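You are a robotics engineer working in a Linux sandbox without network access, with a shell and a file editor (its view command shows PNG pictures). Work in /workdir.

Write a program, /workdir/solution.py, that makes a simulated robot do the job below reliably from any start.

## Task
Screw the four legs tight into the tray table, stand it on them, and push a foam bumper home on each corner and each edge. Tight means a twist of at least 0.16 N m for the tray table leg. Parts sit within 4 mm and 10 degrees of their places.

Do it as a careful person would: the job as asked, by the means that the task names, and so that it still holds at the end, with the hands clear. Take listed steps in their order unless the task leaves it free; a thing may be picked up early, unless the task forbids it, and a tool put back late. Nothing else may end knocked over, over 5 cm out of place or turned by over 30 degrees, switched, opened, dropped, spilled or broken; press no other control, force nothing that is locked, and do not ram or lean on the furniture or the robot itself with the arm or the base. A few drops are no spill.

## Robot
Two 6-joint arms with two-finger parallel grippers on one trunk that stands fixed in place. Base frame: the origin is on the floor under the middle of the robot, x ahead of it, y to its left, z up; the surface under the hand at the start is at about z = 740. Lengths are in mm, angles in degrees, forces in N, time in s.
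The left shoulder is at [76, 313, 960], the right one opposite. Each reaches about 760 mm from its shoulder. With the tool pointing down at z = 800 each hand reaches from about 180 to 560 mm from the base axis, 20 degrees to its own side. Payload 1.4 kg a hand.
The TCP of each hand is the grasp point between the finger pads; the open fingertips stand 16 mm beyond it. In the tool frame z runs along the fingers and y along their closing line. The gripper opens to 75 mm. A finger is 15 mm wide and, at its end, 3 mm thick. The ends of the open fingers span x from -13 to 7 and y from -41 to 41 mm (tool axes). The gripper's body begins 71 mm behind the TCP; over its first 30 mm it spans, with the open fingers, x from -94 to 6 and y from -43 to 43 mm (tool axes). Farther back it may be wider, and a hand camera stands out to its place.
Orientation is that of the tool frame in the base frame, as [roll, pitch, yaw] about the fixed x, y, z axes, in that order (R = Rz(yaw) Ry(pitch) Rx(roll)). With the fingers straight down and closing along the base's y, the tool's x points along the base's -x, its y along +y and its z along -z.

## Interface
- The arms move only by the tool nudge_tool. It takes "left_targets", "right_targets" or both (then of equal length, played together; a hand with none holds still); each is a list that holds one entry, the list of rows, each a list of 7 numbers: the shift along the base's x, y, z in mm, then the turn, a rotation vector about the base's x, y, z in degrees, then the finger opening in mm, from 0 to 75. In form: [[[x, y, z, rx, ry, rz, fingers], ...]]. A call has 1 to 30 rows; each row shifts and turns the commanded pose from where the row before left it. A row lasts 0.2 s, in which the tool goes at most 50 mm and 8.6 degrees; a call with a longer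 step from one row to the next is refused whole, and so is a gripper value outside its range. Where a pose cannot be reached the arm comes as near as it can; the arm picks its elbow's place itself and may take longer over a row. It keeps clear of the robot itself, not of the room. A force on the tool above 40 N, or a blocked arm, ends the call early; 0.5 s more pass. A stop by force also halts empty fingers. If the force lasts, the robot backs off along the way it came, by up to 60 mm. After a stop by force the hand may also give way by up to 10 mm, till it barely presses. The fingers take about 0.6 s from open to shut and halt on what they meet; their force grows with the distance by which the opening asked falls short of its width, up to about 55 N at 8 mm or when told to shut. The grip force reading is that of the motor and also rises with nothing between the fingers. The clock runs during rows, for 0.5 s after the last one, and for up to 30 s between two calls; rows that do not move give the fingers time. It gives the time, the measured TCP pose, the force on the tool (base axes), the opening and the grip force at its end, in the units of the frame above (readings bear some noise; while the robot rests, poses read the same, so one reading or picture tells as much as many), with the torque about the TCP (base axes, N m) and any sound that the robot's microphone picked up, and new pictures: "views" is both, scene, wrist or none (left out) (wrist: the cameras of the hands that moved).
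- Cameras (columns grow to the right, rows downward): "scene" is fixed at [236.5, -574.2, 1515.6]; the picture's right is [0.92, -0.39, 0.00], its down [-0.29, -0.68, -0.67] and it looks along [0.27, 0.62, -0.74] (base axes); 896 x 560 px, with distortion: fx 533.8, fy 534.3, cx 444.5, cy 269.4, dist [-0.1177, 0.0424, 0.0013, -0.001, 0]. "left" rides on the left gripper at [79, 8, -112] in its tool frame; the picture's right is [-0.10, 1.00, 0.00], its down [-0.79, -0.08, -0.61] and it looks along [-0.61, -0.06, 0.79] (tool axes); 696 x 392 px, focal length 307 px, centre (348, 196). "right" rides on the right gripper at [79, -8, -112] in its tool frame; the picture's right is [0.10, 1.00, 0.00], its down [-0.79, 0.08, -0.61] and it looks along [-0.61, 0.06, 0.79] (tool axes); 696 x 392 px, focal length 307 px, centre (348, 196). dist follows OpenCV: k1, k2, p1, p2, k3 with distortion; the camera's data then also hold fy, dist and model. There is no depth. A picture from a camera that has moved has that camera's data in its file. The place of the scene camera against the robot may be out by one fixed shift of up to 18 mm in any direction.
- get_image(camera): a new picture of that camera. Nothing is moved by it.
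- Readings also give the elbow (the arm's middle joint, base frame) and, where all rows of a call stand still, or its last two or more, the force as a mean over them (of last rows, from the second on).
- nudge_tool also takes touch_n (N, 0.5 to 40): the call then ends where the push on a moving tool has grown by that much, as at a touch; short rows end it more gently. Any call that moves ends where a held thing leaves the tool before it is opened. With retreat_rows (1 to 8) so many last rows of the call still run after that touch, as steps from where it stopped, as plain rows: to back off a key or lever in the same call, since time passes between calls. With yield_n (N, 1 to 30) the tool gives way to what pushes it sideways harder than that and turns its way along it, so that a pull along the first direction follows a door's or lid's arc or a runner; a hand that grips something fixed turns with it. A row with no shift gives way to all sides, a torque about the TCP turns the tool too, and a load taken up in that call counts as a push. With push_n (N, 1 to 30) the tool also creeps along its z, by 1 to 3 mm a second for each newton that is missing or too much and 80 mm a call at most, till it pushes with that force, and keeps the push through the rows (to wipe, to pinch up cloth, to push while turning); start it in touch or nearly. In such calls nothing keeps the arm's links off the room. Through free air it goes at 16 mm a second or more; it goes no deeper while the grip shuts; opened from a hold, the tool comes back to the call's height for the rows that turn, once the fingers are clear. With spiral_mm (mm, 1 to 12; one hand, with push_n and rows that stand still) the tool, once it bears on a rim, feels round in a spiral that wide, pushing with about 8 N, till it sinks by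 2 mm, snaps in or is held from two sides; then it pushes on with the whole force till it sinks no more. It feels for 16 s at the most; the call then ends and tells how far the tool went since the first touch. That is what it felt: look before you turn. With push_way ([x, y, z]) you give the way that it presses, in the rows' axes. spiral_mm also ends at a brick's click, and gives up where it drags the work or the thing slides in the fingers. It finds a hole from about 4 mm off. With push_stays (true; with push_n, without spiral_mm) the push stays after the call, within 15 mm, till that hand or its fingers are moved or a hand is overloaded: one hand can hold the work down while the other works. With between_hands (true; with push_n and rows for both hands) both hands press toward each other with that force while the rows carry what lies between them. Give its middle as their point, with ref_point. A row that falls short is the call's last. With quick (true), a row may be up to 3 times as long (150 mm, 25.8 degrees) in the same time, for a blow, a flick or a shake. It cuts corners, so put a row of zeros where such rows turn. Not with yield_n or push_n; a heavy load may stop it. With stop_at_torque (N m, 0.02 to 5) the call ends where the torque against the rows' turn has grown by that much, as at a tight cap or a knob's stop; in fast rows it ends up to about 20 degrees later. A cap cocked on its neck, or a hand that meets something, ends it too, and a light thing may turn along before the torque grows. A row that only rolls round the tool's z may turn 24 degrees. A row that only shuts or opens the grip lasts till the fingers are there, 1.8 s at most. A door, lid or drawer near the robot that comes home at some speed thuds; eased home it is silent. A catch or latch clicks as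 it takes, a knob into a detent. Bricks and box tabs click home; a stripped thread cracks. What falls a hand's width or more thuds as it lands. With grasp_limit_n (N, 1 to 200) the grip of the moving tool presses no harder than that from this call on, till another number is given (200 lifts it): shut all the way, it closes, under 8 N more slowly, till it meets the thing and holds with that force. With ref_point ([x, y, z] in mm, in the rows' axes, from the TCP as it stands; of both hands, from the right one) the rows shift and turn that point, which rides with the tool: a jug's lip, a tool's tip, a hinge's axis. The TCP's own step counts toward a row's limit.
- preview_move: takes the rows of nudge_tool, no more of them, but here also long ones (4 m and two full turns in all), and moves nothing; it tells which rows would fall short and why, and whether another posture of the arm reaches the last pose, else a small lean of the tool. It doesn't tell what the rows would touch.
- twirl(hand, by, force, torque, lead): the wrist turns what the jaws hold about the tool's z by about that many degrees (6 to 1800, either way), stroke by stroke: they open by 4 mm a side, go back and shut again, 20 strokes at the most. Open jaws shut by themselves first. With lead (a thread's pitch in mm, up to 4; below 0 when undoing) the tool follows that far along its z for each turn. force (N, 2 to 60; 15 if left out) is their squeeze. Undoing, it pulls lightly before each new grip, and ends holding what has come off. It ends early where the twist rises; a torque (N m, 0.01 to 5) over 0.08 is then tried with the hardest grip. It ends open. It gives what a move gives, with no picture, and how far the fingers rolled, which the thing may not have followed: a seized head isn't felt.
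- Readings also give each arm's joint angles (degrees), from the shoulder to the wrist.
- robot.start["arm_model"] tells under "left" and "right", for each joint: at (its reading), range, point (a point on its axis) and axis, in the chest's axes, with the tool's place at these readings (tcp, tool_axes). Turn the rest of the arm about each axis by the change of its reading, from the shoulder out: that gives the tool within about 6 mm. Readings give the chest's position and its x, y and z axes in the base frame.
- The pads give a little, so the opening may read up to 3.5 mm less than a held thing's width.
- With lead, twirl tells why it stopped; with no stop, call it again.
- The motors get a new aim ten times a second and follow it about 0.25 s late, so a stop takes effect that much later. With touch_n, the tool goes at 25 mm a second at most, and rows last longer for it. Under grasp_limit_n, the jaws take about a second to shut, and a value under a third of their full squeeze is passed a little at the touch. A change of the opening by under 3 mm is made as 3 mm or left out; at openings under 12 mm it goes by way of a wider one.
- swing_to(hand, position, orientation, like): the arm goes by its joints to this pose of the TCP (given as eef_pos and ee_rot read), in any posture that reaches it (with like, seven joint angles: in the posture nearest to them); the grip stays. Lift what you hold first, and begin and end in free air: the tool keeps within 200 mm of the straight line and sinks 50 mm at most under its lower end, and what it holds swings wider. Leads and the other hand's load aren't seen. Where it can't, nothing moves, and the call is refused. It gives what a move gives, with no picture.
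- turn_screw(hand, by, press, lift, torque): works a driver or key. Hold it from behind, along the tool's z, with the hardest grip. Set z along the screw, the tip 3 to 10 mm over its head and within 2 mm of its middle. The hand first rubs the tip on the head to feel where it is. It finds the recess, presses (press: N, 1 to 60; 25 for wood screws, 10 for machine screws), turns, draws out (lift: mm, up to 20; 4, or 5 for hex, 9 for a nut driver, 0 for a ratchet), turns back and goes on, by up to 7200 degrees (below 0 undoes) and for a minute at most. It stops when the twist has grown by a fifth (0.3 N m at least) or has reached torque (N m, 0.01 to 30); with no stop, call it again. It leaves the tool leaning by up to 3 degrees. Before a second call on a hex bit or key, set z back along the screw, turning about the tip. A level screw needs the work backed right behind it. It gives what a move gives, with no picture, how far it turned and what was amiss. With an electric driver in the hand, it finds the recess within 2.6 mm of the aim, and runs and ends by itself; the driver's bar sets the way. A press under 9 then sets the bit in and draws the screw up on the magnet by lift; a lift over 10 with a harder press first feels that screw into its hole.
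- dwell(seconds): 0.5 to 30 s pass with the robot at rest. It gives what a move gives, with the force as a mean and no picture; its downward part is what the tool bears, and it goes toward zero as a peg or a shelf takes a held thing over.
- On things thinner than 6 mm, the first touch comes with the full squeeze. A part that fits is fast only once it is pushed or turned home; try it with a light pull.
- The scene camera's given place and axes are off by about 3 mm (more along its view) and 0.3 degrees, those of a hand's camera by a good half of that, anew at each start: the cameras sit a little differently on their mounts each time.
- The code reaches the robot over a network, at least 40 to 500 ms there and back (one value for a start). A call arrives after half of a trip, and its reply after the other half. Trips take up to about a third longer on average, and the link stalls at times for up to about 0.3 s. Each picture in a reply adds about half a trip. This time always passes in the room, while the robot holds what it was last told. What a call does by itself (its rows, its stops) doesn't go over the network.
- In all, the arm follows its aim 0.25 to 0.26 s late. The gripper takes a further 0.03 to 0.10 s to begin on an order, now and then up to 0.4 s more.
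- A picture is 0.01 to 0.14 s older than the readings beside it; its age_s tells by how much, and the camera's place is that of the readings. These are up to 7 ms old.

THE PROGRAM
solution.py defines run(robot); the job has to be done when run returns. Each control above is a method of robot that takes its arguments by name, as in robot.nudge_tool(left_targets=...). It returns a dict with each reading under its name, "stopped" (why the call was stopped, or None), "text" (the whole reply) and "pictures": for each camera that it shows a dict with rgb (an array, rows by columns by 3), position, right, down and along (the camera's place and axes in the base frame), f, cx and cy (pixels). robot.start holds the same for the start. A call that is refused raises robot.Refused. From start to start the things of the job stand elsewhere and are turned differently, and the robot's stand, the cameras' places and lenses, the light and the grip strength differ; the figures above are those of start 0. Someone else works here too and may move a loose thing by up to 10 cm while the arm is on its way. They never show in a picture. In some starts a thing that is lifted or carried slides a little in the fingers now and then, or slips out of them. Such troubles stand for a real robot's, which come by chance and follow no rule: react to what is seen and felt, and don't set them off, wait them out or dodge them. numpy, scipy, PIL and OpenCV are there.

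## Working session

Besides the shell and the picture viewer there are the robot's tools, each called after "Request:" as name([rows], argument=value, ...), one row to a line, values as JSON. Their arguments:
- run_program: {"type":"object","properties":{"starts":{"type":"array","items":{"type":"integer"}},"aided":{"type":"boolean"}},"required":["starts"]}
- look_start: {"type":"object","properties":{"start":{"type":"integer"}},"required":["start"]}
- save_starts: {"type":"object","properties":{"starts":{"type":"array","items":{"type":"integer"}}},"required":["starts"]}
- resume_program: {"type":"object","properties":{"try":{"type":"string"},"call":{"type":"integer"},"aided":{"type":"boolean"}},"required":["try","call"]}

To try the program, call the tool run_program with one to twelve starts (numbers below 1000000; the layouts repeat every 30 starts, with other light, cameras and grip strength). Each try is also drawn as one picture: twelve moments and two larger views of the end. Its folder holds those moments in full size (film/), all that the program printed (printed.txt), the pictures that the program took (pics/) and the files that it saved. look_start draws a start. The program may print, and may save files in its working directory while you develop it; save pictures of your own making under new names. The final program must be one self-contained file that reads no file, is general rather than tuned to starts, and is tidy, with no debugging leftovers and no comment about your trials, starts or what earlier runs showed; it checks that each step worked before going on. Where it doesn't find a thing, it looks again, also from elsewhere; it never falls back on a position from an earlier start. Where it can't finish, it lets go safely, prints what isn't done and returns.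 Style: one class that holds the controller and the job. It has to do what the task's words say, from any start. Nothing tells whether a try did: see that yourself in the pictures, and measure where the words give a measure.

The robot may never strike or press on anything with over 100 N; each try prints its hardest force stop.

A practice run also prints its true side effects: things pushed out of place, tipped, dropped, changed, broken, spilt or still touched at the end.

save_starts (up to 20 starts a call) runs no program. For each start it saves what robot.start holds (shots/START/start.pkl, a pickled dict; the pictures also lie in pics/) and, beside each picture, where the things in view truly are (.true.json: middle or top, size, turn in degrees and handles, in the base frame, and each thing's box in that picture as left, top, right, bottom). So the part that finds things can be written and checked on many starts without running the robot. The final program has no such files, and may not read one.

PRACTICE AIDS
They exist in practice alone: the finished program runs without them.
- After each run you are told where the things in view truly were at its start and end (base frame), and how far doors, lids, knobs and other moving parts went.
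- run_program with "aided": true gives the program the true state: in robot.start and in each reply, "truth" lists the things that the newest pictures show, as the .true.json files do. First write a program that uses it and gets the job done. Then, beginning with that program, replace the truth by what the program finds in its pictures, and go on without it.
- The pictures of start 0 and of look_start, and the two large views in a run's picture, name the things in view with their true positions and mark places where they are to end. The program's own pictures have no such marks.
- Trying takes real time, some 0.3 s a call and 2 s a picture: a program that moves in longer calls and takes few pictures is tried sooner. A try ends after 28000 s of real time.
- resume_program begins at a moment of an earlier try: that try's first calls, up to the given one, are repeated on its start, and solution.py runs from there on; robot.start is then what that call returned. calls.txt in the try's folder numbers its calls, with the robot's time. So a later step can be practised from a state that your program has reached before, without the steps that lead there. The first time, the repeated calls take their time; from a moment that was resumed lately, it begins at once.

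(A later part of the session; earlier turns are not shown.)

```bash
cd /workdir; cat src/c_clearance.py
```

```text
# ------------------------------------------------------------------------------------ clearance

# Spheres as (x, z, radius) in a finger's plane, and as (x, y, z, radius) in the frames of the links.
FINGER_SPHERES = np.array([
    [-2, 14, 1.6], [6, 14, 1.6], [-8, 5, 2], [6, 5, 2], [-13, -3, 2.3], [5.5, -3, 2.3],
    [-19, -12, 2.8], [-7, -12, 2.8], [5, -12, 2.8], [-29, -28, 6], [-13, -28, 6], [2, -28, 6],
    [-42, -50, 11], [-22, -50, 11], [-3, -50, 11], [-64, -64, 11], [-84, -68, 11]])
BODY_SPHERES = np.array([[x, y, -86, 17] for x in (-79, -44, -9) for y in (-28, 0, 28)]
                        + [[-44, 0, -122, 34], [15, 0, -125, 16], [48, 0, -125, 16], [88, 0, -125, 30]])
LINK_SPHERES = {1: np.array([[0, 0, z, 48] for z in (135, 200, 264)]),
                2: np.array([[-60, 0, z, 40] for z in (20, 75, 130, 185, 240)]),
                3: np.array([[0, 0, 37, 38], [-35, 0, 70, 34], [0, 0, 74, 38]])}


def hand_spheres(opening):
    """The spheres, as rows of place and radius, that cover a hand; the fingers' come first."""
    x, z, radius = FINGER_SPHERES.T
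    return np.concatenate([np.c_[x, side * (opening / 2 + radius), z, radius] for side in (-1, 1)]
                          + [BODY_SPHERES])


def arm_spheres(frames, opening):
    groups = {6: hand_spheres(opening), **LINK_SPHERES}
    return np.concatenate([placed_spheres(frames[..., link, :, :], spheres)
                           for link, spheres in groups.items()], -2)


def placed_spheres(pose, spheres):
    centres = carry(pose, spheres[..., :3])
    return np.concatenate([centres, np.broadcast_to(spheres[..., 3:], centres.shape[:-1] + (1,))], -1)


ROBOT_SOLIDS = [solid((-100, 174), (-440, 440), (780, 860))] + [
    solid((10, 110), (y - 50, y + 50), (860, 985), True) for y in (-300, 300)]


def gap_to(part, pose, spheres):
    """The distance of each sphere from a solid of a thing that has this pose."""
    local = np.abs(carry(inverse(pose @ part.frame), spheres[..., :3]))
    excess = local - part.half
    if part.is_round:
        excess = np.stack([length(local[..., :2]) - part.half[0], excess[..., 2]], -1)
    return length(np.maximum(excess, 0)) + np.minimum(excess.max(-1), 0) - spheres[..., 3]


def between(first, second):
    """The least distance between two sets of spheres."""
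    offsets = first[..., :, None, :] - second[..., None, :, :] * [1, 1, 1, -1]
    return (length(offsets[..., :3]) - offsets[..., 3]).min((-1, -2))


def subdivided(path, step):
    """A path of joint angles with no joint moving by more than step from point to point."""
    counts = np.ceil(np.abs(np.diff(path, axis=0)).max(1) / step + 1e-6).astype(int)
    return np.concatenate([path[:1]] + [np.linspace(a, b, count + 1)[1:]
                                        for a, b, count in zip(path, path[1:], counts)])


def straight(start, end, count):
    """Poses on the straight way from start, which is left out, to end."""
    twist = difference(end, start)
    return np.array([moved(start, twist * (i + 1) / count) for i in range(count)])


def bumper_grasps(kind):
    """Grasps across an upright bumper whose fingertips will stay above the table top, and their costs."""
    spots = {"corner bumper": [36], "long bumper": (-40, -20, 0, 20, 40), "short bumper": (-15, 0, 15)}[kind]
    along, lean, roll = grid(spots, np.arange(-60, 61, 7.5), (0, 180))
    grasps = pointing_down(0, lean) @ spin(2, roll)
    tips = placed_spheres(grasps, hand_spheres(30))
    lowest = (tips[..., 2] - tips[..., 3]).min(1)
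    grasps = shift(along - 10 * grasps[:, 0, 2], 4, TRAY_HALF[2] + 2 - lowest) @ grasps
    if kind != "corner bumper":
        return grasps, (lean / 50) ** 2 + (along / 35) ** 2
    keep = gap_to(SHAPES[kind].solids[1], np.eye(4), placed_spheres(grasps, hand_spheres(38))).min(1) > 0
    mirrored = np.eye(4)[[1, 0, 2, 3]] @ grasps[keep] @ np.diag([1, -1, 1, 1])
    return np.concatenate([grasps[keep], mirrored]), np.tile((lean[keep] / 50) ** 2, 2)


def entry_way(kind, grasp):
    """The poses and forces, in the frame of its place, that bring a bumper's slot onto the table's rim.

    Tilted, it slides down the rim till its upper lip lands on the top.  A corner bumper then slides
    along to the other rim; an edge bumper has first felt for a corner bumper with its leading end.
    """
    if kind == "corner bumper":
        steps = [(-55, 55, 45, 0, 0, 0, 0, 0), (-25, 29, 4, 8, 0, 0, 0, 0), (-25, 18, 4, 8, 0, 0, 2, 0),
                 (-25, 17, -1, 8, 0, 0, 2, -4), (-25, 16, 0, 2, 0, 0, 3, -3), (-15, 15, 0, 0, 0, 3, 3, -3)]
    else:
        yaw = 8 / SHAPES[kind].solids[0].half[0] / RAD
        steps = [(0, 70, 45, 0, 0, 0, 0, 0), (-3.5, 36, 4, 8, 0, 0, 0, 0), (-3.5, 27, 4, 8, yaw, 0, 0.5, 0),
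                 (2, 27, 4, 8, yaw, 2.5, 0.5, 0), (1, 18, 4, 8, 0, 1, 2.5, 0), (0, 17, -1, 8, 0, 0, 2.5, -4),
                 (0, 15, 0, 0, 0, 0, 3, -3)]
    along, out, up, tilt, yaw, *forces = np.transpose(steps)
    lip = shift(0, FOAM_LIP, TRAY_HALF[2])
    poses = shift(along, -out, up) @ lip @ spin(2, yaw) @ spin(0, -tilt) @ inverse(lip)
    if abs(grasp[0, 1]) > 0.7:
        swap = np.eye(4)[[1, 0, 2, 3]]
        return swap @ poses @ swap, np.transpose(forces)[:, [1, 0, 2]]
    return poses, np.transpose(forces)


BUMPER_GRASPS = {kind: bumper_grasps(kind) for kind in SEATS}
PUSHES, HOLD_DOWN, COUNTER = (17.0, 21.0, 25.0), 26.0, 0.5
WITHDRAWING = shift(0, 0, np.array([0, -45]))
MIRROR = {"left": np.ones(6), "right": np.array([-1, 1, 1, 1, -1, -1.0])}
PARKED = np.array([35, -15, 100, 80, 0, 0.0])
SURVEY = np.array([[-30, 0, 90, 80, 0, 0], [-25, 27, 62, 80, -40, 100], [30, 15, 90, 80, 20, 60],
                   [15, 15, 90, 80, 40, -60], [-15, 30, 75, 80, -40, -100.0]])
```

```bash
cd /workdir; cat src/e_motion.py
```

```text
    # ------------------------------------------------------------------------------------ moving

    def read(self, reply):
        for hand, arm in self.arms.items():
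            joints, finer = from_readings(hand, reply[hand + "_joint angles"]), solve(hand, read_pose(reply, hand))
            joints = finer if np.abs(finer - joints).max() < 0.4 else joints
            arm.width = reply[hand + "_grip_width"]
            if np.abs(joints - arm.joints).max() + np.abs(arm.command - joints - arm.lag).max() > 0.02:
                self.set_joints(hand, joints, arm.command - joints)

    def take_over(self, hand):
        """Commands the arm to where it is, so that its command is known again."""
        arm = self.arms[hand]
        arm.command = arm.aim = np.clip(arm.joints, LOWEST, HIGHEST)
        arm.load, arm.way, arm.lag, arm.placed = np.zeros(6), np.zeros(6), np.zeros(6), None
        pose = tool(hand, arm.command)
        angles = Rotation.from_matrix(pose[:3, :3]).as_euler("xyz", degrees=True)
        try:
            self.read(self.robot.swing_to(hand=hand, position=pose[:3, 3].tolist(),
                                          orientation=angles.tolist(),
                                          like=to_readings(hand, arm.command)))
        except self.robot.Refused:
            pass

    def rows_for(self, tracks, hold, stretch=1):
        """Turns tracks of aims and loads into rows that make up for friction and the slow wrist."""
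        commands = {}
        for hand, track in tracks.items():
            arm = self.arms[hand]
            track = np.concatenate([track, track[-1:].repeat(hold, 0)])
            steps = np.diff(track, axis=0)[:, :6]
            lead = np.concatenate([(steps[:-1] + steps[1:]) / 2, np.zeros((1, 6))]) * LEAD_ROWS
            commands[hand] = [arm.command]
            for point, step, ahead in zip(track[1:], steps, lead):
                arm.way = np.where(np.abs(step) > 0.01, np.sign(step), arm.way)
                commands[hand].append(np.clip(
                    point[:6] + point[6:] + ahead + arm.bias + arm.way * arm.friction, LOWEST, HIGHEST))
            arm.aim, arm.load, arm.command = track[-1, :6], track[-1, 6:], commands[hand][-1]
        for _ in range(6):
            poses = {hand: tool(hand, np.array(joints)) for hand, joints in commands.items()}
            rows = {hand: difference(pose[1:], pose[:-1]) for hand, pose in poses.items()}
            too_long = np.any([(length(row[:, :3]) > 49 * stretch) | (length(row[:, 3:]) > 8.5 * stretch)
                               for row in rows.values()], 0)
            if not too_long.any():
                break
            for joints in commands.values():
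                for i in np.flatnonzero(too_long)[::-1]:
                    joints.insert(i + 1, (joints[i] + joints[i + 1]) / 2)
        return {hand: np.c_[row, np.full(len(row), self.arms[hand].opening)] for hand, row in rows.items()}

    def send(self, rows, **options):
        """Plays rows; after a stop, takes the arms over where they are.  Tells why it stopped."""
        count = len(next(iter(rows.values())))
        for first in range(0, count, 30):
            targets = {hand + "_targets": [row[first:first + 30].tolist()] for hand, row in rows.items()}
            self.reply = self.robot.nudge_tool(**targets, **options)
            self.read(self.reply)
            if self.reply["stopped"]:
                reply = self.reply
                for hand in rows:
                    self.take_over(hand)
                return reply["stopped"]
        return None

    def drive(self, paths, pace=1.0, hold=1, loads=None, fingers=(None, None), at_once=False, **options):
        """Moves arms together through joint angles.

        Loads are command offsets that make forces; fingers are openings for before and after.
        At once means in one call: an arm that ends a call under a heavy load counts as blocked.
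        """
        points = {}
        for hand, path in paths.items():
            arm, path = self.arms[hand], np.reshape(path, (-1, 6))
            load = np.broadcast_to(0 if loads is None else loads[hand], path.shape)
            start = np.r_[arm.joints if loads is None else arm.aim, arm.load]
            points[hand] = np.vstack([start, np.c_[path, load]])
            arm.opening = arm.opening if fingers[0] is None else float(fingers[0])
        rows_needed = 1e-3
        for hand, track in points.items():
            poses = tool(hand, track[:, :6] + track[:, 6:])
            steps = difference(poses[1:], poses[:-1])
            rows_needed = np.maximum(rows_needed, np.max(
                [length(steps[:, :3]) / 38, length(steps[:, 3:]) / 6.5,
                 np.abs(np.diff(track, axis=0)).max(1) / 7], 0) / pace)
        clock = np.r_[0, np.cumsum(rows_needed)]
        if at_once:
            clock *= min(1, 22.9 / clock[-1])
        parts, is_quick = int(np.ceil(clock[-1] / 23)), bool(pace > 1.1)
        before = {hand: self.arms[hand].joints for hand in paths}
        for part in range(parts):
            count = int(np.ceil(clock[-1] / parts * 1.1 + min(clock[-1], 1.5) - 0.3)) or 1
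            speeds = np.minimum(np.minimum(np.arange(count) + 1, count - np.arange(count)), 2.5)
            times = (part + np.r_[0, np.cumsum(speeds)] / speeds.sum()) * clock[-1] / parts
            tracks = {hand: np.transpose([np.interp(times, clock, column) for column in track.T])
                      for hand, track in points.items()}
            rows = self.rows_for(tracks, hold if part == parts - 1 else 0, 3 if is_quick else 1)
            for hand in paths:
                if part == 0 and fingers[0] is not None:
                    rows[hand] = np.vstack([self.finger_row(hand, fingers[0]), rows[hand]])
                if part == parts - 1 and fingers[1] is not None:
                    rows[hand] = np.vstack([rows[hand], self.finger_row(hand, fingers[1])])
            stopped = self.send(rows, **options, **({"quick": True} if is_quick else {}))
            if stopped:
                raise RuntimeError(f"a move was stopped: {stopped}")
        if loads is None and hold >= 2 and fingers[1] is None:
            for hand in paths:
                self.learn_friction(hand, before[hand])

    def learn_friction(self, hand, before):
        arm = self.arms[hand]
        miss = np.clip(arm.aim - arm.joints, -0.8, 0.8) * (np.abs(arm.aim - before) > 0.05)
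        arm.bias = np.clip(arm.bias + 0.55 * miss, -2.5, 2.5)
        arm.friction = np.clip(arm.friction + 0.3 * miss * arm.way, 0.4 * FRICTION, 1.8 * FRICTION)

    def settle(self, hand, pose, tolerances, tries=3):
        """Corrects the tool till it is within these tolerances of a pose; gives the share that it misses by."""
        arm = self.arms[hand]
        for attempt in range(tries + 1):
            miss = np.abs(difference(pose, self.place(hand)) / tolerances).max()
            if miss < 1 or attempt == tries:
                return miss
            goal = self.joints_for(hand, pose, arm.lag)
            worth_it = np.abs(goal - arm.joints) > np.array([0.2, 0.12, 0.12, 0.3, 0.3, 0.5])
            before = arm.joints
            self.send(self.rows_for({hand: np.c_[[np.where(worth_it, before, arm.aim),
                                                  np.where(worth_it, goal, arm.aim)], np.zeros((2, 6))]}, 2))
            self.learn_friction(hand, np.where(worth_it, before, arm.aim))

    def glide(self, hand, poses, pace=0.4, hold=2, **options):
        """Moves the tool straight to a pose, or through several."""
        if poses.ndim == 2:
            poses = straight(self.place(hand), poses, 4)
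        self.drive({hand: self.joint_path(hand, poses)}, pace, hold, **options)

    def joint_path(self, hand, poses, loads=0.0):
        """The readings along a way, with the backlash that each joint's direction brings."""
        arm = self.arms[hand]
        steps = np.diff(self.joints_for(hand, np.concatenate([[self.place(hand)], poses])), axis=0)
        ways = np.where(np.abs(steps) > 0.02, np.sign(steps), arm.way)
        return self.joints_for(hand, poses, ways * arm.friction + loads)

    def exert(self, moves, pace=0.4, hold=1, **options):
        """Moves tools together; moves gives each hand's poses, and the forces and moments to exert there."""
        paths, loads = {}, {}
        for hand, (poses, forces, *moments) in moves.items():
            frames = chain(hand, self.joints_for(hand, poses))
            twisting = sum((joint_axes(frames) * moment[..., None, :]).sum(-1) for moment in moments)
            loads[hand] = (torques(frames, frames[:, 6, :3, 3], forces) + twisting) / STIFFNESS
            paths[hand] = self.joint_path(hand, poses, loads[hand])
        self.drive(paths, pace, hold, loads, **options)

    def relax(self, *hands):
        """Takes the strain out of arms that press on something."""
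        for hand in hands:
            self.arms[hand].way = np.zeros(6)
        self.drive({hand: self.arms[hand].joints for hand in hands})

    def finger_row(self, hand, opening):
        self.arms[hand].opening = float(opening)
        return np.array([[0] * 6 + [opening]], float)

    def grip(self, hand, opening, **options):
        """Sets the fingers and gives the width that they come to."""
        self.send({hand: self.finger_row(hand, opening)}, **options)
        return self.arms[hand].width

    def pictures(self, *hands):
        self.send({hand: self.finger_row(hand, self.arms[hand].opening) for hand in hands}, views="wrist")
        return [self.view_of(hand, self.reply["pictures"][hand]) for hand in hands]

    def look(self, hand):
        """Takes a picture and tells how well it bears out each thing."""
        return self.absorb(self.pictures(hand)[0])

    # ---------------------------------------------------------------------------------- planning

    def riders(self, name):
        """All things that move with this hand or thing."""
        return [rider for child, thing in self.things.items() if thing.parent == name
                for rider in [child] + self.riders(child)]

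    def spheres_of(self, names, frame=None):
        """The spheres that cover these things, in the frame of a hand, a thing or the base."""
        return np.concatenate([np.zeros((0, 4))] + [
            placed_spheres(inverse(self.place(frame)) @ self.place(name),
                           SHAPES[self.things[name].kind].spheres) for name in names])

    def spheres_now(self, hand):
        return arm_spheres(self.arm_now(hand)[0], self.arms[hand].width)

    def gap_from(self, names, spheres):
        """The least distance of each set of spheres from these things."""
        flat, gaps = spheres.reshape(-1, 4), [np.full(spheres.shape[:-1], 99.0)]
        low, high = (flat[:, :3] - flat[:, 3:]).min(0), (flat[:, :3] + flat[:, 3:]).max(0)
        for name in names:
            pose = self.place(name)
            for part in SHAPES[self.things[name].kind].solids:
                middle = (pose @ part.frame)[:3, 3]
                if length(middle - np.clip(middle, low, high)) < length(part.half) + 40:
                    gaps.append(gap_to(part, pose, spheres))
        return np.min(gaps, (0, -1))

    def clearance(self, spheres, ignore=(), floor=True):
        """The least distance of each set of spheres from the things, the desk and the robot's stand."""
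        gaps = [gap_to(part, np.eye(4), spheres) for part in ROBOT_SOLIDS]
        if floor:
            board = np.abs(spheres[..., :2] - self.place("board")[:2, 3])
            level = np.where((board < BOARD_HALF + 3 + spheres[..., 3:]).all(-1), BOARD_TOP, DESK)
            gaps.append(spheres[..., 2] - spheres[..., 3] - level)
        names = [name for name in self.things if name not in ignore]
        return np.minimum(np.min(gaps, (0, -1)), self.gap_from(names, spheres))

    def spheres_at(self, hand, joints, opening):
        spheres = arm_spheres(self.frames(hand, joints), opening)
        spheres[..., 3] += np.clip(spheres[..., 3] - 6, 0, 4)
        return spheres

    def arm_clearance(self, hand, joints, opening, ignore=(), other=True):
        """The clearance of an arm at these readings; what it holds isn't counted."""
        spheres = self.spheres_at(hand, joints, opening)
        gaps = self.clearance(spheres, list(ignore) + self.riders(hand))
        if other:
            gaps = np.minimum(gaps, between(spheres[..., ::2, :], self.spheres_now(OTHER[hand])[::2]) - 25)
        return gaps

    def way_clearance(self, hand, joints):
        """The clearance of an arm and of what it holds, at each of these readings."""
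        arm, riders = self.arms[hand], self.riders(hand)
        gaps = self.arm_clearance(hand, joints, max(arm.width, arm.opening))
        if riders:
            spheres = placed_spheres(self.frames(hand, joints)[..., 6, :, :], self.spheres_of(riders, hand))
            gaps = np.minimum(gaps, self.clearance(spheres, riders))
            gaps = np.minimum(gaps, between(spheres, self.spheres_now(OTHER[hand])[::2]) - 15)
        return gaps

    def route(self, hand, goal):
        """A path of joint angles to the goal that keeps clear of everything, or None."""
        start = self.arms[hand].joints
        ends = np.array([start, goal])
        end_gaps, poses = self.way_clearance(hand, ends), self.frames(hand, ends)[:, 6]

        def raised(end, height, back=0):
            shares = np.array([1, 0.75, 0.5])
            options = self.joints_for(hand, shift(0, 0, height * shares) @ poses[end] @ shift(0, 0, -back * shares))
            fine = slack(options) > -25
            return np.clip(options[np.argmax(fine)], LOWEST + 2, HIGHEST - 2) if fine.any() else ends[end]

        detours = [[]] + [[raised(0, first), raised(1, second)] for first, second in
                          ((40, 40), (100, 40), (40, 100), (100, 100), (170, 170))]
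        for count in range(120):
            lifts = self.random.uniform(-20, (140, 70), (2, 2)).clip(0)
            middle = (start + goal) / 2 + self.random.normal([0, -20, -10, 0, 0, 0], [15, 15, 15, 15, 15, 30])
            detours.append([raised(0, *lifts[0]), *[np.clip(middle, LOWEST + 5, HIGHEST - 5)] * (count % 2),
                            raised(1, *lifts[1])])
        best, least = None, -8
        for detour in detours:
            path = subdivided(np.array([start, *detour, goal]), 2.5)
            run = np.r_[0, np.cumsum(length(np.diff(tool(hand, path)[:, :3, 3], axis=0)))]
            needed = np.minimum(22, np.minimum(end_gaps[0] - 2 + run / 6, end_gaps[1] - 2 + (run[-1] - run) / 6))
            spare = (self.way_clearance(hand, path) - needed).min()
            if spare > least:
                best, least = path[1:], spare
            if spare >= 0:
                break
        return best

    def travel(self, hand, goal, hold=1):
        """Takes an arm to these joint angles, moving the other one out of the way if need be."""
        other = OTHER[hand]
        may_move = not self.arms[other].held
        if may_move and between(self.spheres_at(hand, goal, 50), self.spheres_now(other)) < 90:
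            self.park(other)
        path = self.route(hand, goal)
        if path is None and may_move:
            self.park(other)
            path = self.route(hand, goal)
        if path is None:
            raise RuntimeError(f"the {hand} arm has no free way")
        self.drive({hand: path}, 1.0 if self.arms[hand].held else 1.4, hold)

    def is_parked(self, hand):
        return np.abs(self.arms[hand].joints - PARKED * MIRROR[hand]).max() < 6

    def park(self, hand):
        if not self.is_parked(hand):
            path = self.route(hand, PARKED * MIRROR[hand])
            if path is None:
                raise RuntimeError(f"the {hand} arm has no free way back")
            self.drive({hand: path}, 1.4, hold=0)

    def rate(self, hand, poses):
        """The joint angles for sequences of poses, and how awkward each is: infinite if out of reach."""
        rough = solve(hand, inverse(self.footing(hand)) @ poses) - self.arms[hand].errors[ZERO]
        room = slack(rough).min(-1)
        cost = (np.maximum(9 - room, 0) ** 2 / 20 + (np.abs(rough[..., 4]).max(-1) / 70) ** 4
                + (np.abs(rough[..., 5]).max(-1) / 130) ** 2)
        return rough, np.where(room > 2.5, cost, np.inf)

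    def feasible(self, hand, poses, costs, opening, ignore=(), margin=2.5, enough=40, carried=None):
        """The costs of sequences of poses, with awkwardness and closeness added; the cheapest only.

        Carried gives things that move along, and their motion at each pose of the sequence.
        """
        costs, checked = costs + self.rate(hand, poses)[1], np.full(len(poses), np.inf)
        order = np.argsort(costs)[:min(3000, np.isfinite(costs).sum())]
        batch = max(20, 500 // poses.shape[1])
        for first in range(0, len(order), batch):
            chosen = order[first:first + batch]
            spheres = self.spheres_at(hand, self.joints_for(hand, poses[chosen]), opening)
            gaps = self.clearance(spheres, [*ignore, *self.riders(hand), *(carried[0] if carried else ())])
            if carried:
                gaps = np.minimum(gaps, self.gap_from(carried[0], placed_spheres(inverse(carried[1]), spheres)))
            gaps = gaps.min(-1)
            checked[chosen] = np.where(gaps > margin, costs[chosen] + 4 / np.maximum(gaps, 1), np.inf)
            if np.isfinite(checked).sum() >= enough:
                break
        return checked

    # ----------------------------------------------------------------------------------- finding

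    def survey(self):
        """Looks over the desk from several sides, finds all things and calibrates the arms."""
        for hand in HANDS:
            self.take_over(hand)
            self.arms[hand].opening = 0.0
        views = []
        for joints in SURVEY:
            self.drive({hand: joints * MIRROR[hand] for hand in HANDS}, hold=2)
            views += self.pictures(*HANDS)
        if not self.search("board", views):
            raise RuntimeError("the work board was not found")
        for name in PARTS[:1] + ["leaflet"] + PARTS[1:]:
            self.search(name, views)
        self.revisit(views, list(self.things))
        self.views = views
```

```bash
cd /workdir; cat src/d_estimate.py
```

```text
class Assembler:
    """The estimate of the scene, the control of the arms, and the job."""

    def __init__(self, robot):
        self.robot = robot
        self.arms, self.things, self.views, self.done = {}, {}, [], set()
        self.random = np.random.default_rng(0)
        self.cov = np.diag(np.tile(ERROR_SPREAD, 2) ** 2)
        for i, hand in enumerate(HANDS):
            start, picture = robot.start, robot.start["pictures"][hand]
            grip, camera = read_pose(start, hand), shift(*picture["position"])
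            camera[:3, :3] = Rotation.from_matrix(np.transpose(
                [picture["right"], picture["down"], picture["along"]])).as_matrix()
            joints = from_readings(hand, start[hand + "_joint angles"])
            self.arms[hand] = SimpleNamespace(
                errors=ERROR_MEAN.copy(), block=slice(36 * i, 36 * i + 36),
                lens=inverse(grip) @ camera, reference=board_colour(picture["rgb"]),
                size=picture["rgb"].shape[:2], focal=picture["f"],
                centre=np.array([picture["cx"], picture["cy"]]) - 0.5, joints=joints, lag=np.zeros(6),
                command=joints, aim=joints, load=np.zeros(6), way=np.zeros(6), bias=np.zeros(6),
                friction=FRICTION.copy(), opening=75.0, width=start[hand + "_grip_width"],
                held=None, placed=None)

    # ------------------------------------------------------------------------------- the estimate

    def joint_error(self, hand, joints, lag):
        errors = self.arms[hand].errors
        return (errors[ZERO] + errors[DRIFT] + errors[SAG] * own_weight(chain(hand, joints))
                + errors[PLAY] * np.clip(lag / (0.8 * FRICTION), -1, 1) - FLEX * lag)

    def footing(self, hand):
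        return shift(*BASE[hand]) @ motion(self.arms[hand].errors[FOOT]) @ shift(*-BASE[hand])

    def frames(self, hand, joints, lag=0.0):
        """Where the links truly are at these readings."""
        return self.footing(hand) @ chain(hand, joints + self.joint_error(hand, joints, lag))

    def joints_for(self, hand, poses, lag=0.0):
        """The readings at which the tool truly has these poses."""
        true = solve(hand, inverse(self.footing(hand)) @ poses)
        return true - self.joint_error(hand, true - self.arms[hand].errors[ZERO], lag)

    def arm_now(self, hand):
        arm = self.arms[hand]
        if arm.placed is None:
            frames = self.frames(hand, arm.joints, arm.lag)
            axes = joint_axes(frames)
            screws = np.c_[np.cross(frames[:6, :3, 3], axes) * RAD, axes].T
            arm.placed = frames, np.hstack([
                screws, screws * own_weight(chain(hand, arm.joints)),
                screws * np.clip(arm.lag / (0.8 * FRICTION), -1, 1), screws,
                adjoint(shift(*BASE[hand])), np.zeros((6, 6))])
        return arm.placed

    def place(self, name):
        """The pose of a hand or a thing in the base frame."""
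        if name is None:
            return np.eye(4)
        if name in HANDS:
            return self.arm_now(name)[0][6]
        return self.place(self.things[name].parent) @ self.things[name].pose

    def twist(self, name):
        """How a hand or a thing moves with each number of the filter's state."""
        if name in self.things:
            matrix = self.twist(self.things[name].parent)
            matrix[:, self.things[name].block] += adjoint(self.place(name))
            return matrix
        matrix = np.zeros((6, len(self.cov)))
        if name in HANDS:
            matrix[:, self.arms[name].block] = self.arm_now(name)[1]
        return matrix

    def camera(self, hand):
        arm = self.arms[hand]
        return self.place(hand) @ arm.lens @ motion(arm.errors[MOUNT])

    def set_joints(self, hand, joints, lag):
        """Takes new readings; the further the arm has moved, the less of its drift is known."""
        arm = self.arms[hand]
        kept = np.exp(-np.abs(joints - arm.joints).max() / 30 - 0.02)
        index = np.arange(len(self.cov))[arm.block][DRIFT]
        self.cov[index] *= kept
        self.cov[:, index] *= kept
        self.cov[index, index] += (1 - kept ** 2) * ERROR_SPREAD[DRIFT] ** 2
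        arm.errors[DRIFT] *= kept
        arm.joints, arm.lag, arm.placed = joints, lag, None

    def correct(self, step):
        for arm in self.arms.values():
            arm.errors, arm.placed = arm.errors + step[arm.block], None
        for thing in self.things.values():
            thing.pose = thing.pose @ motion(step[thing.block])

    def observe(self, rows, residuals, spread):
        """A measurement that is linear in the filter's state."""
        noise = np.diag(np.broadcast_to(spread, len(rows)) ** 2)
        gain = self.cov @ rows.T @ np.linalg.inv(rows @ self.cov @ rows.T + noise)
        self.cov = self.cov - gain @ rows @ self.cov
        self.correct(gain @ residuals)

    def snapshot(self):
        return (self.cov.copy(), {hand: arm.errors.copy() for hand, arm in self.arms.items()},
                {name: SimpleNamespace(**vars(thing)) for name, thing in self.things.items()})

    def restore(self, snapshot):
        self.cov = snapshot[0].copy()
        for hand, arm in self.arms.items():
            arm.errors, arm.placed = snapshot[1][hand].copy(), None
        self.things = {name: SimpleNamespace(**vars(thing)) for name, thing in snapshot[2].items()}

    def put(self, name, pose, spread):
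        """Takes a thing to be at this pose, whatever was believed before."""
        if name not in self.things:
            size = len(self.cov)
            self.cov = np.pad(self.cov, (0, 6))
            self.things[name] = SimpleNamespace(kind=name.rstrip(" 1234"), block=slice(size, size + 6))
        thing = self.things[name]
        thing.pose, thing.parent, thing.seat, thing.lost = pose, None, None, False
        self.cov[thing.block] = self.cov[:, thing.block] = 0
        self.loosen(name, spread)

    def loosen(self, name, spread, frame=None):
        """Allows for a thing having moved: along and about the axes of a frame or of the base."""
        pose, index = self.place(name), self.things[name].block
        mixing = adjoint(inverse(pose) @ (shift(*pose[:3, 3]) if frame is None else frame)) * spread
        self.cov[index, index] += mixing @ mixing.T

    def attach(self, name, parent):
        """From now on the thing moves with this hand or thing, or stays where it is."""
        thing, pose = self.things[name], self.place(name)
        change = np.eye(len(self.cov))
        change[thing.block] += adjoint(inverse(pose)) @ (self.twist(thing.parent) - self.twist(parent))
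        self.cov = change @ self.cov @ change.T
        thing.pose, thing.parent = inverse(self.place(parent)) @ pose, parent

    def constrain(self, name, parent, frame, twist, spread):
        """The thing lies by this twist, in the frame's axes, from where it is believed to be."""
        known = np.isfinite(spread)
        rows = adjoint(inverse(frame)) @ (self.twist(name) - self.twist(parent))
        self.observe(rows[known], np.asarray(twist)[known], np.asarray(spread)[known])

    def ground(self, points, but=None):
        """The height of the desk, the board or the flat tray under each point."""
        local = carry(inverse(self.place("board")), points)
        level = np.where((np.abs(local[..., :2]) < BOARD_HALF).all(-1), BOARD_TOP, DESK)
        if "tray" in self.things and but != "tray" and abs(self.place("tray")[2, 2]) > 0.99:
            local, top = carry(inverse(self.place("tray")), points), self.place("tray")[2, 3] + TRAY_HALF[2]
            level = np.where((np.abs(local[..., :2]) < TRAY_HALF[:2] - 2).all(-1)
                             & (points[..., 2] > top - 8), top, level)
        return level

    def lowest(self, name):
        """The point of a thing, with what is fixed to it, that is nearest to the ground; its height."""
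        points = np.concatenate([carry(self.place(part), SHAPES[self.things[part].kind].samples[:, 0])
                                 for part in [name] + self.riders(name)])
        heights = points[:, 2] - self.ground(points, name)
        return points[np.argmin(heights)], heights.min()

    def touches_ground(self, name, spread=0.4):
        point, height = self.lowest(name)
        if abs(height) < 12:
            self.constrain(name, None, shift(*point), -height * np.r_[Z, 0, 0, 0],
                           [np.inf, np.inf, spread, np.inf, np.inf, np.inf])

    def stands_upright(self, name):
        """The thing rests on the ground with its z axis upward or downward."""
        pose = self.place(name)
        self.constrain(name, None, shift(*pose[:3, 3]),
                       np.r_[0, 0, 0, aligning(pose[:3, 2] * np.sign(pose[2, 2]), Z)],
                       [np.inf, np.inf, np.inf, 0.15, 0.15, np.inf])
        self.touches_ground(name, 0.25)

    # ------------------------------------------------------------------------------------ seeing

    def view_of(self, hand, picture):
        arm = self.arms[hand]
        rgb = picture["rgb"].astype(np.float32)
        colours = classify(rgb, arm.reference)
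        colours[gripper_mask(hand, arm.width, colours.shape)] = HIDDEN
        shades = np.dstack([rgb[..., 0] - rgb[..., 1], rgb[..., 2] - rgb[..., 1], 0.35 * rgb[..., 1]])
        return SimpleNamespace(hand=hand, joints=arm.joints, lag=arm.lag, colours=colours,
                               shades=shades, light=rgb[..., 1].copy(), focal=arm.focal, centre=arm.centre,
                               spheres=self.spheres_now(OTHER[hand]))

    def cast(self, view, pixels):
        """What each pixel should show: the thing's name, the colour and the depth."""
        camera = self.camera(view.hand)
        directions = rays(view, camera, pixels)
        depths = np.full(len(pixels), np.inf)
        names, colours = np.full(len(pixels), "", object), np.full(len(pixels), PLAIN)
        for name, thing in self.things.items():
            eye = inverse(self.place(name)) @ camera
            local = rays(view, eye, pixels)
            for piece in SHAPES[thing.kind].pieces:
                if piece.planes is not None and self.is_known(name):
                    depth = entry_depth(piece, eye[:3, 3], local)
                    nearer = depth < depths
                    depths[nearer], names[nearer], colours[nearer] = depth[nearer], name, piece.colour
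        offsets = view.spheres[:, :3] - camera[:3, 3]
        along = unit(directions) @ offsets.T
        covered = ((length(offsets) ** 2 - along ** 2 < (view.spheres[:, 3] + 6) ** 2) & (along > 0)
                   & (along < (depths * length(directions))[:, None])).any(1)
        names[covered], colours[covered] = "", HIDDEN
        return names, colours, depths

    def outlines(self, view, names):
        """The parts of the things' outlines that nothing hides and that stand out in colour."""
        camera = self.camera(view.hand)
        whole = {name: silhouette(view, camera, SHAPES[self.things[name].kind], self.place(name))
                 for name in names}
        probes = [project(view, camera, carry(self.place(name), points))[:, None]
                  + normals[:, None] * np.array([[-1.5], [1.5], [4.0]])
                  for name, (points, normals, _, _) in whole.items()]
        if not probes:
            return {}
        shown, colours, _ = (found.reshape(-1, 3) for found in
                             self.cast(view, np.concatenate(probes).reshape(-1, 2)))
        outlines, first = {}, 0
        for name, parts in whole.items():
            rows, colour = slice(first, first + len(parts[0])), parts[2]
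            first = rows.stop
            keep = ((shown[rows, 0] == name) & (colours[rows, 0] == colour)
                    & BORDERS[colour[:, None], colours[rows, 1:]].all(1))
            if keep.sum() > 2:
                outlines[name] = [part[keep] for part in (*parts, colours[rows, 1])]
        return outlines

    def fit(self, view, names):
        """Updates the filter with these things' outlines; tells how well each was borne out."""
        arm, total, widest = self.arms[view.hand], np.zeros(len(self.cov)), np.inf
        for share in (1, 0.6, 0.35, 0.2, 0.1, 0, 0):
            if share and widest < 3.5:
                continue
            if widest > 5:
                outlines = self.outlines(view, names)
            camera, camera_twist = self.camera(view.hand), self.twist(view.hand)
            camera_twist[:, arm.block][:, MOUNT] = adjoint(camera)
            information, pull = np.zeros_like(self.cov), np.zeros_like(total)
            support, widest = {}, 0
            for name, (points, normals, colours, spans, beyond) in outlines.items():
                world = carry(self.place(name), points)
                pixels, depth = project(view, camera, world), (world - camera[:3, 3]) @ camera[:3, 2]
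                slope = np.c_[view.focal * normals, -((pixels - view.centre) * normals).sum(1)]
                slope = slope @ camera[:3, :3].T / np.maximum(depth, 10)[:, None]
                rows = np.c_[slope, np.cross(world, slope) * RAD]
                relative = self.twist(name) - camera_twist
                spread = np.sqrt(np.abs((rows @ (relative @ self.cov @ relative.T) * rows).sum(1)))
                reach = 2.6 + share * np.minimum(2.5 * spread, 36)
                distance, found = find_edges(view, pixels, normals, colours, beyond, reach)
                weights = (found * spans / (1 + spans.sum() / 400) / 12
                           / (0.12 + ((reach - 2.6) / 3) ** 2) / (1 + (3.5 * distance / reach) ** 2))
                weights *= 0.03 if name == "leaflet" and len(names) > 1 else 1
                information += relative.T @ (rows.T * weights @ rows) @ relative
                pull += relative.T @ (rows.T @ (weights * distance))
                support[name] = agreement(normals, spans, found & (np.abs(distance) < 1.6))
                widest = max(widest, reach.max())
            system = np.eye(len(total)) + self.cov @ information
            step = np.linalg.solve(system, self.cov @ (pull + information @ total)) - total
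            self.correct(step)
            total += step
        self.cov = np.linalg.solve(system, self.cov)
        self.cov = (self.cov + self.cov.T) / 2
        return support

    def revisit(self, views, names):
        """Fits things in earlier views."""
        now = {hand: (arm.joints, arm.lag) for hand, arm in self.arms.items()}
        supports = []
        for view in views:
            self.set_joints(view.hand, view.joints, view.lag)
            supports.append(self.fit(view, names))
        for hand in HANDS:
            self.set_joints(hand, *now[hand])
        return supports

    def unexplained(self, view):
        """The view with what known things account for blanked, its camera, and their depths."""
        arm, (rows, columns) = self.arms[view.hand], view.colours.shape
        now = arm.joints, arm.lag
        arm.joints, arm.lag, arm.placed = view.joints, view.lag, None
        pixels = np.stack(grid(np.arange(1.5, rows, 4), np.arange(1.5, columns, 4))[::-1], -1)
        names, expected, depths = (found.reshape(-1, columns // 4) for found in self.cast(view, pixels))
        camera = self.camera(view.hand)
        (arm.joints, arm.lag), arm.placed = now, None

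        def covering(mask):
            return ndimage.binary_dilation(mask).repeat(4, 0).repeat(4, 1)[:rows, :columns]

        colours = view.colours.copy()
        if self.is_known("tray") and self.is_known("leaflet"):
            colours[(colours == WOOD) & ~covering((names == "tray") | (names == "leaflet"))] = LEG_WOOD
        for colour in (FOAM, LEG_WOOD, DARK):
            colours[covering(expected == colour) & (colours == colour)] = HIDDEN
        if not self.is_known("leaflet"):
            colours[covering(names == "tray")] = PLAIN
        colours[covering(expected == HIDDEN)] = HIDDEN
        colours[covering(names == "leaflet") & (colours == FOAM)] = PLAIN
        depths = np.where(names == "board", 9999, np.minimum(depths, 9999)).astype(np.float32)
        return SimpleNamespace(colours=colours, depths=depths, camera=camera, light=view.light,
                               focal=view.focal, centre=view.centre)

    def is_known(self, name):
        thing = self.things.get(name)
        return bool(thing) and not thing.lost and (thing.parent != "tray" or self.is_known("tray"))

    def levels(self):
        """The heights on which a loose thing may lie."""
        if self.is_known("tray"):
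            return [BOARD_TOP, self.place("tray")[2, 3] + TRAY_HALF[2]]
        return [BOARD_TOP]

    def search(self, name, views, rests=None):
        """Looks for a thing among what the views show and no known thing accounts for."""
        kind = SHAPES[name.rstrip(" 1234")]
        if name in self.things:
            self.things[name].lost = True
        blanked = [self.unexplained(view) for view in views]
        yaws = {"board": [0], "leaflet": [-30, -15, 0, 15, 30]}.get(name, np.arange(0, 360, 15))
        starts = []
        for level in self.levels():
            for rest in kind.rests if rests is None else rests:
                height = level + rest[2, 3]
                spots = seeds(blanked, kind, height)
                if level > BOARD_TOP:
                    local = carry(inverse(self.place("tray")), spots)
                    spots = spots[(np.abs(local[:, :2]) < TRAY_HALF[:2]).all(1)]
                turns = spin(2, [0] if name.startswith("leg") and abs(rest[2, 2]) > 0.9 else yaws)
                starts.append((shift(*spots.T)[:, None] @ turns @ shift(0, 0, -rest[2, 3]) @ rest)
                              .reshape(-1, 4, 4))
        spread = np.array([min(kind.spacing / 2, 10)] * 2 + [0, 0, 0, 2 if name == "board" else 6])
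        if kind.spacing < 20:
            spread[2:5] = (2.5, 4, 4) if name.startswith("leg") else (1, 1, 1)
        starts = np.concatenate(starts)
        if not len(starts):
            return False
        before, best, most = self.snapshot(), None, -np.inf
        for pose, score in zip(*best_matches(blanked, kind, starts, spread, self.random)):
            if score < (0.4 if kind.spacing < 30 else 0.1):
                continue
            if name.startswith(("long", "short")):
                pose = slot_turned_right(blanked, pose, kind.solids[0].half[0])
            self.put(name, pose, spread + [1, 1, 0.4, 0.15, 0.15, 0] if name != "board" else (15, 20, 0, 0, 0, 2))
            if name.startswith("leg") and abs(pose[2, 2]) > 0.9:
                self.stands_upright(name)
            elif name.startswith("leg"):
                self.loosen(name, (0, 0, 8, 0, 0, 0), pose)
            nearest = [views[i] for i in np.argsort([-match([view], kind, pose)[0] for view in blanked])]
            self.revisit(nearest[:3], [name])
            if name in PARTS:
                self.touches_ground(name)
            supports = [support[name] for support in self.revisit(nearest, [name]) if name in support]
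            evidence = sum(found.pixels * (found.share + found.worst - 0.8) for found in supports)
            self.note(name, score, evidence, supports)
            if evidence > most:
                best, most = self.snapshot(), evidence
            self.restore(before)
        if most > 40:
            self.restore(best)
        return most > 40

    def note(self, *a):
        pass

    def absorb(self, view):
        """Brings the estimate up to date with a new view, allowing for things that have moved."""
        self.views = self.views[-9:] + [view]
        names = [name for name in self.things if self.is_known(name)]
        before = self.snapshot()
        support = self.fit(view, names)
        doubtful = [name for name, found in support.items()
                    if name != "board" and found.pixels > 40
                    and (found.share < 0.15 if name == "leaflet" else found.worst < 0.45)]
        failed = []
        for _ in range(2 if doubtful else 0):
            self.restore(before)
            for name in set(doubtful) - set(failed):
                free = self.things[name].seat is None
                self.loosen(name, (7, 7, 2, 2, 2, 5) if free else (2, 2, 2, 1, 1, 1))
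            second = self.fit(view, [name for name in names if name not in failed])
            support.update(second)
            if failed:
                break
            failed = [name for name in doubtful if name not in second or second[name].worst < 0.55]
            if not failed:
                break
        for name in set(doubtful) - set(failed):
            if name in PARTS and self.things[name].parent is None:
                self.touches_ground(name)
        for name in failed:
            thing = self.things[name]
            if thing.parent is None and support[name].pixels > 80 and support[name].share < 0.5:
                thing.lost = True
        return support
```

```bash
cd /workdir; cat src/f_handling.py; cat src/i_bumpers.py
```

```text
    def viewpoint(self, hand, points, ignore, away=170, facing=None, unlike=None):
        """Joint angles from which the hand's camera sees these points well, and their cost."""
        arm, middle, count = self.arms[hand], points.mean(0), 5000
        spots = middle + self.random.uniform((-260, -260, 30), (200, 260, 280), (count, 3))
        yaw, lean, side, roll = self.random.uniform((-25, -5, -30, -110), (25, 60, 30, 110), (count, 4)).T
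        poses = shift(*spots.T) @ pointing_down(heading(spots - BASE[hand]) + yaw, lean, side) @ spin(2, roll)
        joints, costs = self.rate(hand, poses[:, None])
        joints, costs, cameras = (part[np.isfinite(costs)] for part in (joints[:, 0], costs, poses @ arm.lens))
        mask = gripper_mask(hand, arm.opening, arm.size)
        mask[:12] = mask[:, :20] = mask[:, -20:] = True
        shown = sample(mask.astype(np.uint8), project(arm, cameras, points), smooth=False, border=1) == 0
        eyes = cameras[:, :3, 3]
        costs = costs / 4 + np.abs(length(eyes - middle) - away) / 60 + np.abs(joints - arm.joints).max(1) / 60
        if facing is not None:
            costs += 8 * np.maximum(0.72 - unit(eyes - middle) @ facing, 0)
        if unlike is not None:
            costs += 8 * np.maximum(unit(eyes - middle) @ unit(unlike - middle) - 0.75, 0)
        best = np.argsort(costs - 12 * shown.mean(1))[:80]
        if not len(best):
            return None, np.inf
        spheres = self.spheres_of([name for name in self.things if name not in ignore])
        sight = points - eyes[best, None]
        offsets = spheres[:, :3] - eyes[best, None]
        along = np.clip(unit(sight) @ np.swapaxes(offsets, 1, 2), 0, length(sight)[..., None] - 8)
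        misses = length(offsets[:, None] - along[..., None] * unit(sight)[:, :, None]) - spheres[:, 3] + 3
        costs = costs[best] + 12 * (1 - (shown[best] & (misses.min(2) > 0)).mean(1))
        costs[self.arm_clearance(hand, joints[best], arm.opening, other=False) < 28] = np.inf
        return joints[best[np.argmin(costs)]], costs.min()

    def look_at(self, points, ignore, hands=HANDS, **wishes):
        """Looks at some points with whichever free hand sees them best."""
        options = {hand: self.viewpoint(hand, points, ignore, **wishes)
                   for hand in hands if not self.arms[hand].held}
        hand = min(options, key=lambda hand: options[hand][1])
        if not np.isfinite(options[hand][1]):
            raise RuntimeError("no place to look from")
        self.travel(hand, options[hand][0], hold=2)
        return self.look(hand)

    def inspect(self, name, **wishes):
        """Looks at a thing; tells whether it is where it was believed to be."""
        points = carry(self.place(name), SHAPES[self.things[name].kind].probes[:14])
        return self.is_seen(name, self.look_at(points, [name] + self.riders(name), **wishes))

    def is_seen(self, name, support):
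        return name in support and support[name].share > 0.62 and support[name].worst > 0.45

    def find(self, name):
        """Looks for a thing that isn't where it was: near its last place, then all over the desk."""
        last, views = self.place(name)[:3, 3] * [1, 1, 0] + BOARD_TOP * Z, self.views[-1:]
        self.put(name, shift(*last - 100 * Z), np.ones(6))
        self.things[name].lost = True
        board = self.place("board")[:3, 3]
        spots = [last, last] + sorted((board + [x, y, 0] for x in (-80, 150) for y in (330, 0, -330)),
                                      key=lambda spot: length(spot - last))
        for spot in spots:
            eye = self.camera(views[-1].hand)[:3, 3] if views else None
            self.look_at(spot + block((-110, 0, 110), (-110, 0, 110), [15]), [name], away=300, unlike=eye)
            views.append(self.views[-1])
            if len(views) > 1 and self.search(name, views) and self.inspect(name):
                return
        self.things[name].lost = True
        raise RuntimeError(f"the {name} was not found")

    def confirm(self, name, **wishes):
        """Makes sure of where a thing is."""
        if self.things[name].lost or not self.inspect(name, **wishes) and not self.inspect(name):
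            self.find(name)

    # ---------------------------------------------------------------------------------- handling

    def resting_places(self, name, rests, room):
        """Poses in which a thing could be put down on the board or the tray, with room round it."""
        kind, board = SHAPES[self.things[name].kind], self.place("board")
        spots = carry(board, block(np.arange(-150, 151, 25), np.arange(-400, 401, 25), [50]))
        spots[:, 2] = self.ground(spots)
        poses = (shift(*spots.T)[:, None] @ rests).reshape(-1, 4, 4)
        spheres = placed_spheres(poses, kind.spheres[::2])
        rim = (spheres[:, :, None, :3] + 26 * block((-1, 1), (-1, 1), [0])).reshape(len(poses), -1, 3)
        is_level = np.abs(self.ground(rim * [1, 1, 0] + 999 * Z) - spots[:, 2:].repeat(len(rests), 0)) < 1
        studs = np.c_[carry(self.place("tray"), STUDS), np.full(4, 8)]
        gaps = np.minimum(self.clearance(spheres, [name, "tray"], floor=False), between(spheres, studs))
        return poses[is_level.all(1) & (gaps > room)]

    def off_the_ground(self, name, grasps, opening):
        """How far each grasp has to be drawn back for the hand to stay off the ground."""
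        poses = self.place(name) @ grasps
        spheres = placed_spheres(poses, hand_spheres(opening))
        lowest = (spheres[..., 2] - spheres[..., 3] - self.ground(spheres[..., :3])).min(-1)
        return np.maximum(2.6 - lowest, 0) / np.maximum(-poses[:, 2, 2], 0.05)

    def plan_move(self, name, hands, grasps, costs, opening, targets, target_costs):
        """The best hand, grasp and target for moving a thing, or None."""
        best, least = None, np.inf
        for hand in hands if len(targets) else ():
            variety = self.random.uniform(0, 8, len(grasps))
            picks = self.feasible(hand, (self.place(name) @ grasps)[:, None] @ WITHDRAWING, costs + variety,
                                  opening, [name], margin=1.5, enough=250) - variety
            fine = np.flatnonzero(np.isfinite(picks))
            if not len(fine):
                continue
            grasp, target = self.random.choice(fine, 30000), self.random.integers(len(targets), size=30000)
            poses = targets[target] @ grasps[grasp]
            poses = np.concatenate([poses[:, None] @ WITHDRAWING, shift(0, 0, 30) @ poses[:, None]], 1)
            totals = self.feasible(hand, poses, picks[grasp] + target_costs[target], opening, [name], 1.5)
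            i = np.argmin(totals)
            if totals[i] < least:
                least = totals[i]
                best = SimpleNamespace(hand=hand, grasp=grasps[grasp[i]], target=targets[target[i]], cost=least)
        return best

    def reach(self, hand, name, grasp, opening, back=WITHDRAWING[1]):
        """Brings the open fingers round a thing; the grasp is given in the thing's frame."""
        self.arms[hand].opening = opening
        before = self.place(name) @ grasp
        self.travel(hand, self.joints_for(hand, before @ back), hold=2)
        support = self.look(hand)
        if name in support and support[name].share < 0.45 and self.things[name].seat is None:
            self.things[name].lost = True
        if self.things[name].lost:
            raise RuntimeError(f"the {name} is not where it was")
        pose = self.place(name) @ grasp
        miss = difference(pose, before)
        if length(miss[:3]) > 9 or length(miss[3:]) > 10:
            raise RuntimeError(f"the {name} has moved")
        self.glide(hand, straight(pose @ back, pose, 4), 0.5)

    def clasp(self, hand, name, width, squeeze=200):
        """Shuts the fingers on a thing that is this wide."""
        give = 16 if name in EDGES + CORNERS else 5
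        if not -give < self.grip(hand, 0, grasp_limit_n=squeeze) - width < 3:
            self.release(hand, width + 20)
            self.loosen(name, (6, 6, 1, 2, 2, 6))
            raise RuntimeError(f"the {hand} hand missed the {name}")
        self.arms[hand].held = name

    def pick_up(self, hand, name, grasp, opening, width, squeeze=200):
        """Grips a thing and lifts it."""
        self.reach(hand, name, grasp, opening)
        self.clasp(hand, name, width, squeeze)
        self.attach(name, hand)
        self.loosen(name, (0.7, 3, 0.7, 4, 1, 4), self.place(hand))
        self.constrain(name, hand, self.place(hand), difference(np.eye(4), self.things[name].pose @ grasp),
                       [np.inf, 0.3, np.inf, 0.3, np.inf, 0.3])
        self.glide(hand, shift(0, 0, 35) @ self.place(hand), 0.5)

    def holding(self, hand, pose):
        """The pose of the tool that gives the thing in it this pose."""
        return pose @ inverse(self.things[self.arms[hand].held].pose)

    def check_hold(self, hand):
        """Looks at what the hand holds, which may have slid in the fingers."""
        name = self.arms[hand].held
        self.loosen(name, (0.5, 0.1, 0.5, 0.1, 0.7, 0.1), self.place(hand))
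        self.look(hand)
        if self.arms[hand].width < 3:
            raise RuntimeError(f"the {name} slipped out of the fingers")

    def set_down(self, hand, target, opening):
        """Puts down what the hand holds."""
        name = self.arms[hand].held
        self.travel(hand, self.joints_for(hand, self.holding(hand, shift(0, 0, 25) @ target)), hold=2)
        self.check_hold(hand)
        self.glide(hand, self.holding(hand, shift(0, 0, np.array([12, 5, 0, -2.5])) @ target), 0.3)
        self.attach(name, None)
        self.loosen(name, (1.5, 1.5, 2, 3, 3, 3))
        self.release(hand, opening)
        if abs(target[2, 2]) > 0.99:
            self.stands_upright(name)
        else:
            self.touches_ground(name)

    def release(self, hand, opening, back=WITHDRAWING[1]):
        """Opens the fingers and draws them back."""
        self.arms[hand].held = None
        self.glide(hand, self.place(hand) @ back, 0.7, hold=0, fingers=(opening, None))


    # ----------------------------------------------------------------------------------- bumpers

    def upright(self, name):
        """The half turn, if one is needed, that gives a bumper's frame an upward z axis."""
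        return np.eye(4) if self.place(name)[2, 2] > 0 else FLIPPED[self.things[name].kind]

    def seat_frame(self, kind, index):
        return self.place("tray") @ SEATS[kind][index]

    def off_seat(self, name, index):
        """How a bumper lies from one of its places, in the axes of that place."""
        seat = self.seat_frame(self.things[name].kind, index)
        return difference(inverse(seat) @ self.place(name) @ self.upright(name), np.eye(4))

    def wrist_load(self, hand, poses, forces):
        """The readings at these poses, and the commands that exert these forces there."""
        joints = self.joints_for(hand, poses)
        frames = chain(hand, joints)
        return joints, joints + torques(frames, frames[..., 6, :3, 3], forces) / STIFFNESS

    def seat_costs(self, hand, kind, index):
        """For each grasp on a bumper, how awkward it is to bring it to this place and push it on."""
        seat, (grasps, costs) = self.seat_frame(kind, index), BUMPER_GRASPS[kind]
        ways = np.stack([seat @ entry_way(kind, grasp)[0][[0, 1]] @ grasp for grasp in grasps])
        ways = np.concatenate([ways, (seat @ grasps)[:, None] @ WITHDRAWING], 1)
        joints, commands = self.wrist_load(hand, ways[:, 2], seat[:3, :3] @ INWARD[kind] * PUSHES[-1])
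        costs = costs + (length(commands - joints) / 40) ** 2 + np.maximum(-slack(commands), 0) / 2
        return self.feasible(hand, ways, np.where(slack(commands) > -8, costs, np.inf), 34, margin=0.5, enough=200)

    def plan_hold(self, hand, kind, index, grasp):
        """Where the other hand best presses on the table against a push on this place, or None."""
        other, seat, table, count = OTHER[hand], self.seat_frame(kind, index), self.place("tray"), 4000
        way, push = seat[:3, :3] @ INWARD[kind], PUSHES[-2]
        spots = carry(table, self.random.uniform((-120, -75, -6), (120, 75, -6), (count, 3)))
        yaw, lean, side, roll = self.random.uniform((-10, -25, -35, -110), (10, 50, 35, 110), (count, 4)).T
        poses = (shift(*spots.T) @ pointing_down(heading(spots - BASE[other]) + yaw, lean, side)
                 @ spin(2, roll) @ shift(-2, 0, -16))
        force, rest = -HOLD_DOWN * Z - COUNTER * push * way, (1 - COUNTER) * push * way
        borne = TABLE_WEIGHT + HOLD_DOWN
        centre = (HOLD_DOWN * (spots - table[:3, 3]) + rest * (TABLE_HEIGHT - BOARD_TOP)) / borne
        room = (STUDS[0, :2] - np.abs(centre @ table[:3, :2])).min(1)
        centre += table[:3, 3]
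        turning = (np.cross(seat[:3, 3] - centre, push * way) + np.cross(spots - centre, force))[:, 2]
        joints, commands = self.wrist_load(other, poses, force)
        costs = (np.abs(turning) / borne / 25) ** 2 + 20 / np.maximum(room, 1) + (length((commands - joints)[:, 3:]) / 14) ** 2
        costs[(room < 5) | (slack(commands) < 0) | (poses[:, 2, 2] > -0.7)] = np.inf
        own = self.wrist_load(hand, seat @ grasp, push * way)
        own = [self.spheres_at(hand, readings, 34) for readings in (
            own[1], own[0], self.joints_for(hand, seat @ entry_way(kind, grasp)[0][1] @ grasp))]
        costs = self.feasible(other, poses[:, None] @ WITHDRAWING, costs, 0, ["tray"], enough=300)
        best = np.argsort(costs)[:min(300, np.isfinite(costs).sum())]
        if not len(best):
            return None
        gaps = between(self.spheres_at(other, joints[best], 0), np.concatenate(own[1:]))
        overlaps = np.maximum(10 - between(self.spheres_at(other, commands[best], 0), own[0]), 0)
        costs = np.where(gaps > 22, costs[best] + 30 / np.maximum(gaps, 1) + overlaps / 8, np.inf)
        i = np.argmin(costs)
        L("   hold", costs[i], "spot", carry(inverse(table), spots[best[i]][None])[0], "room", room[best[i]], "turning", turning[best[i]], "gap", gaps[i], "overlap", overlaps[i], (commands - joints)[best[i]])
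        return SimpleNamespace(pose=inverse(table) @ poses[best[i]], cost=costs[i]) if np.isfinite(costs[i]) else None
```

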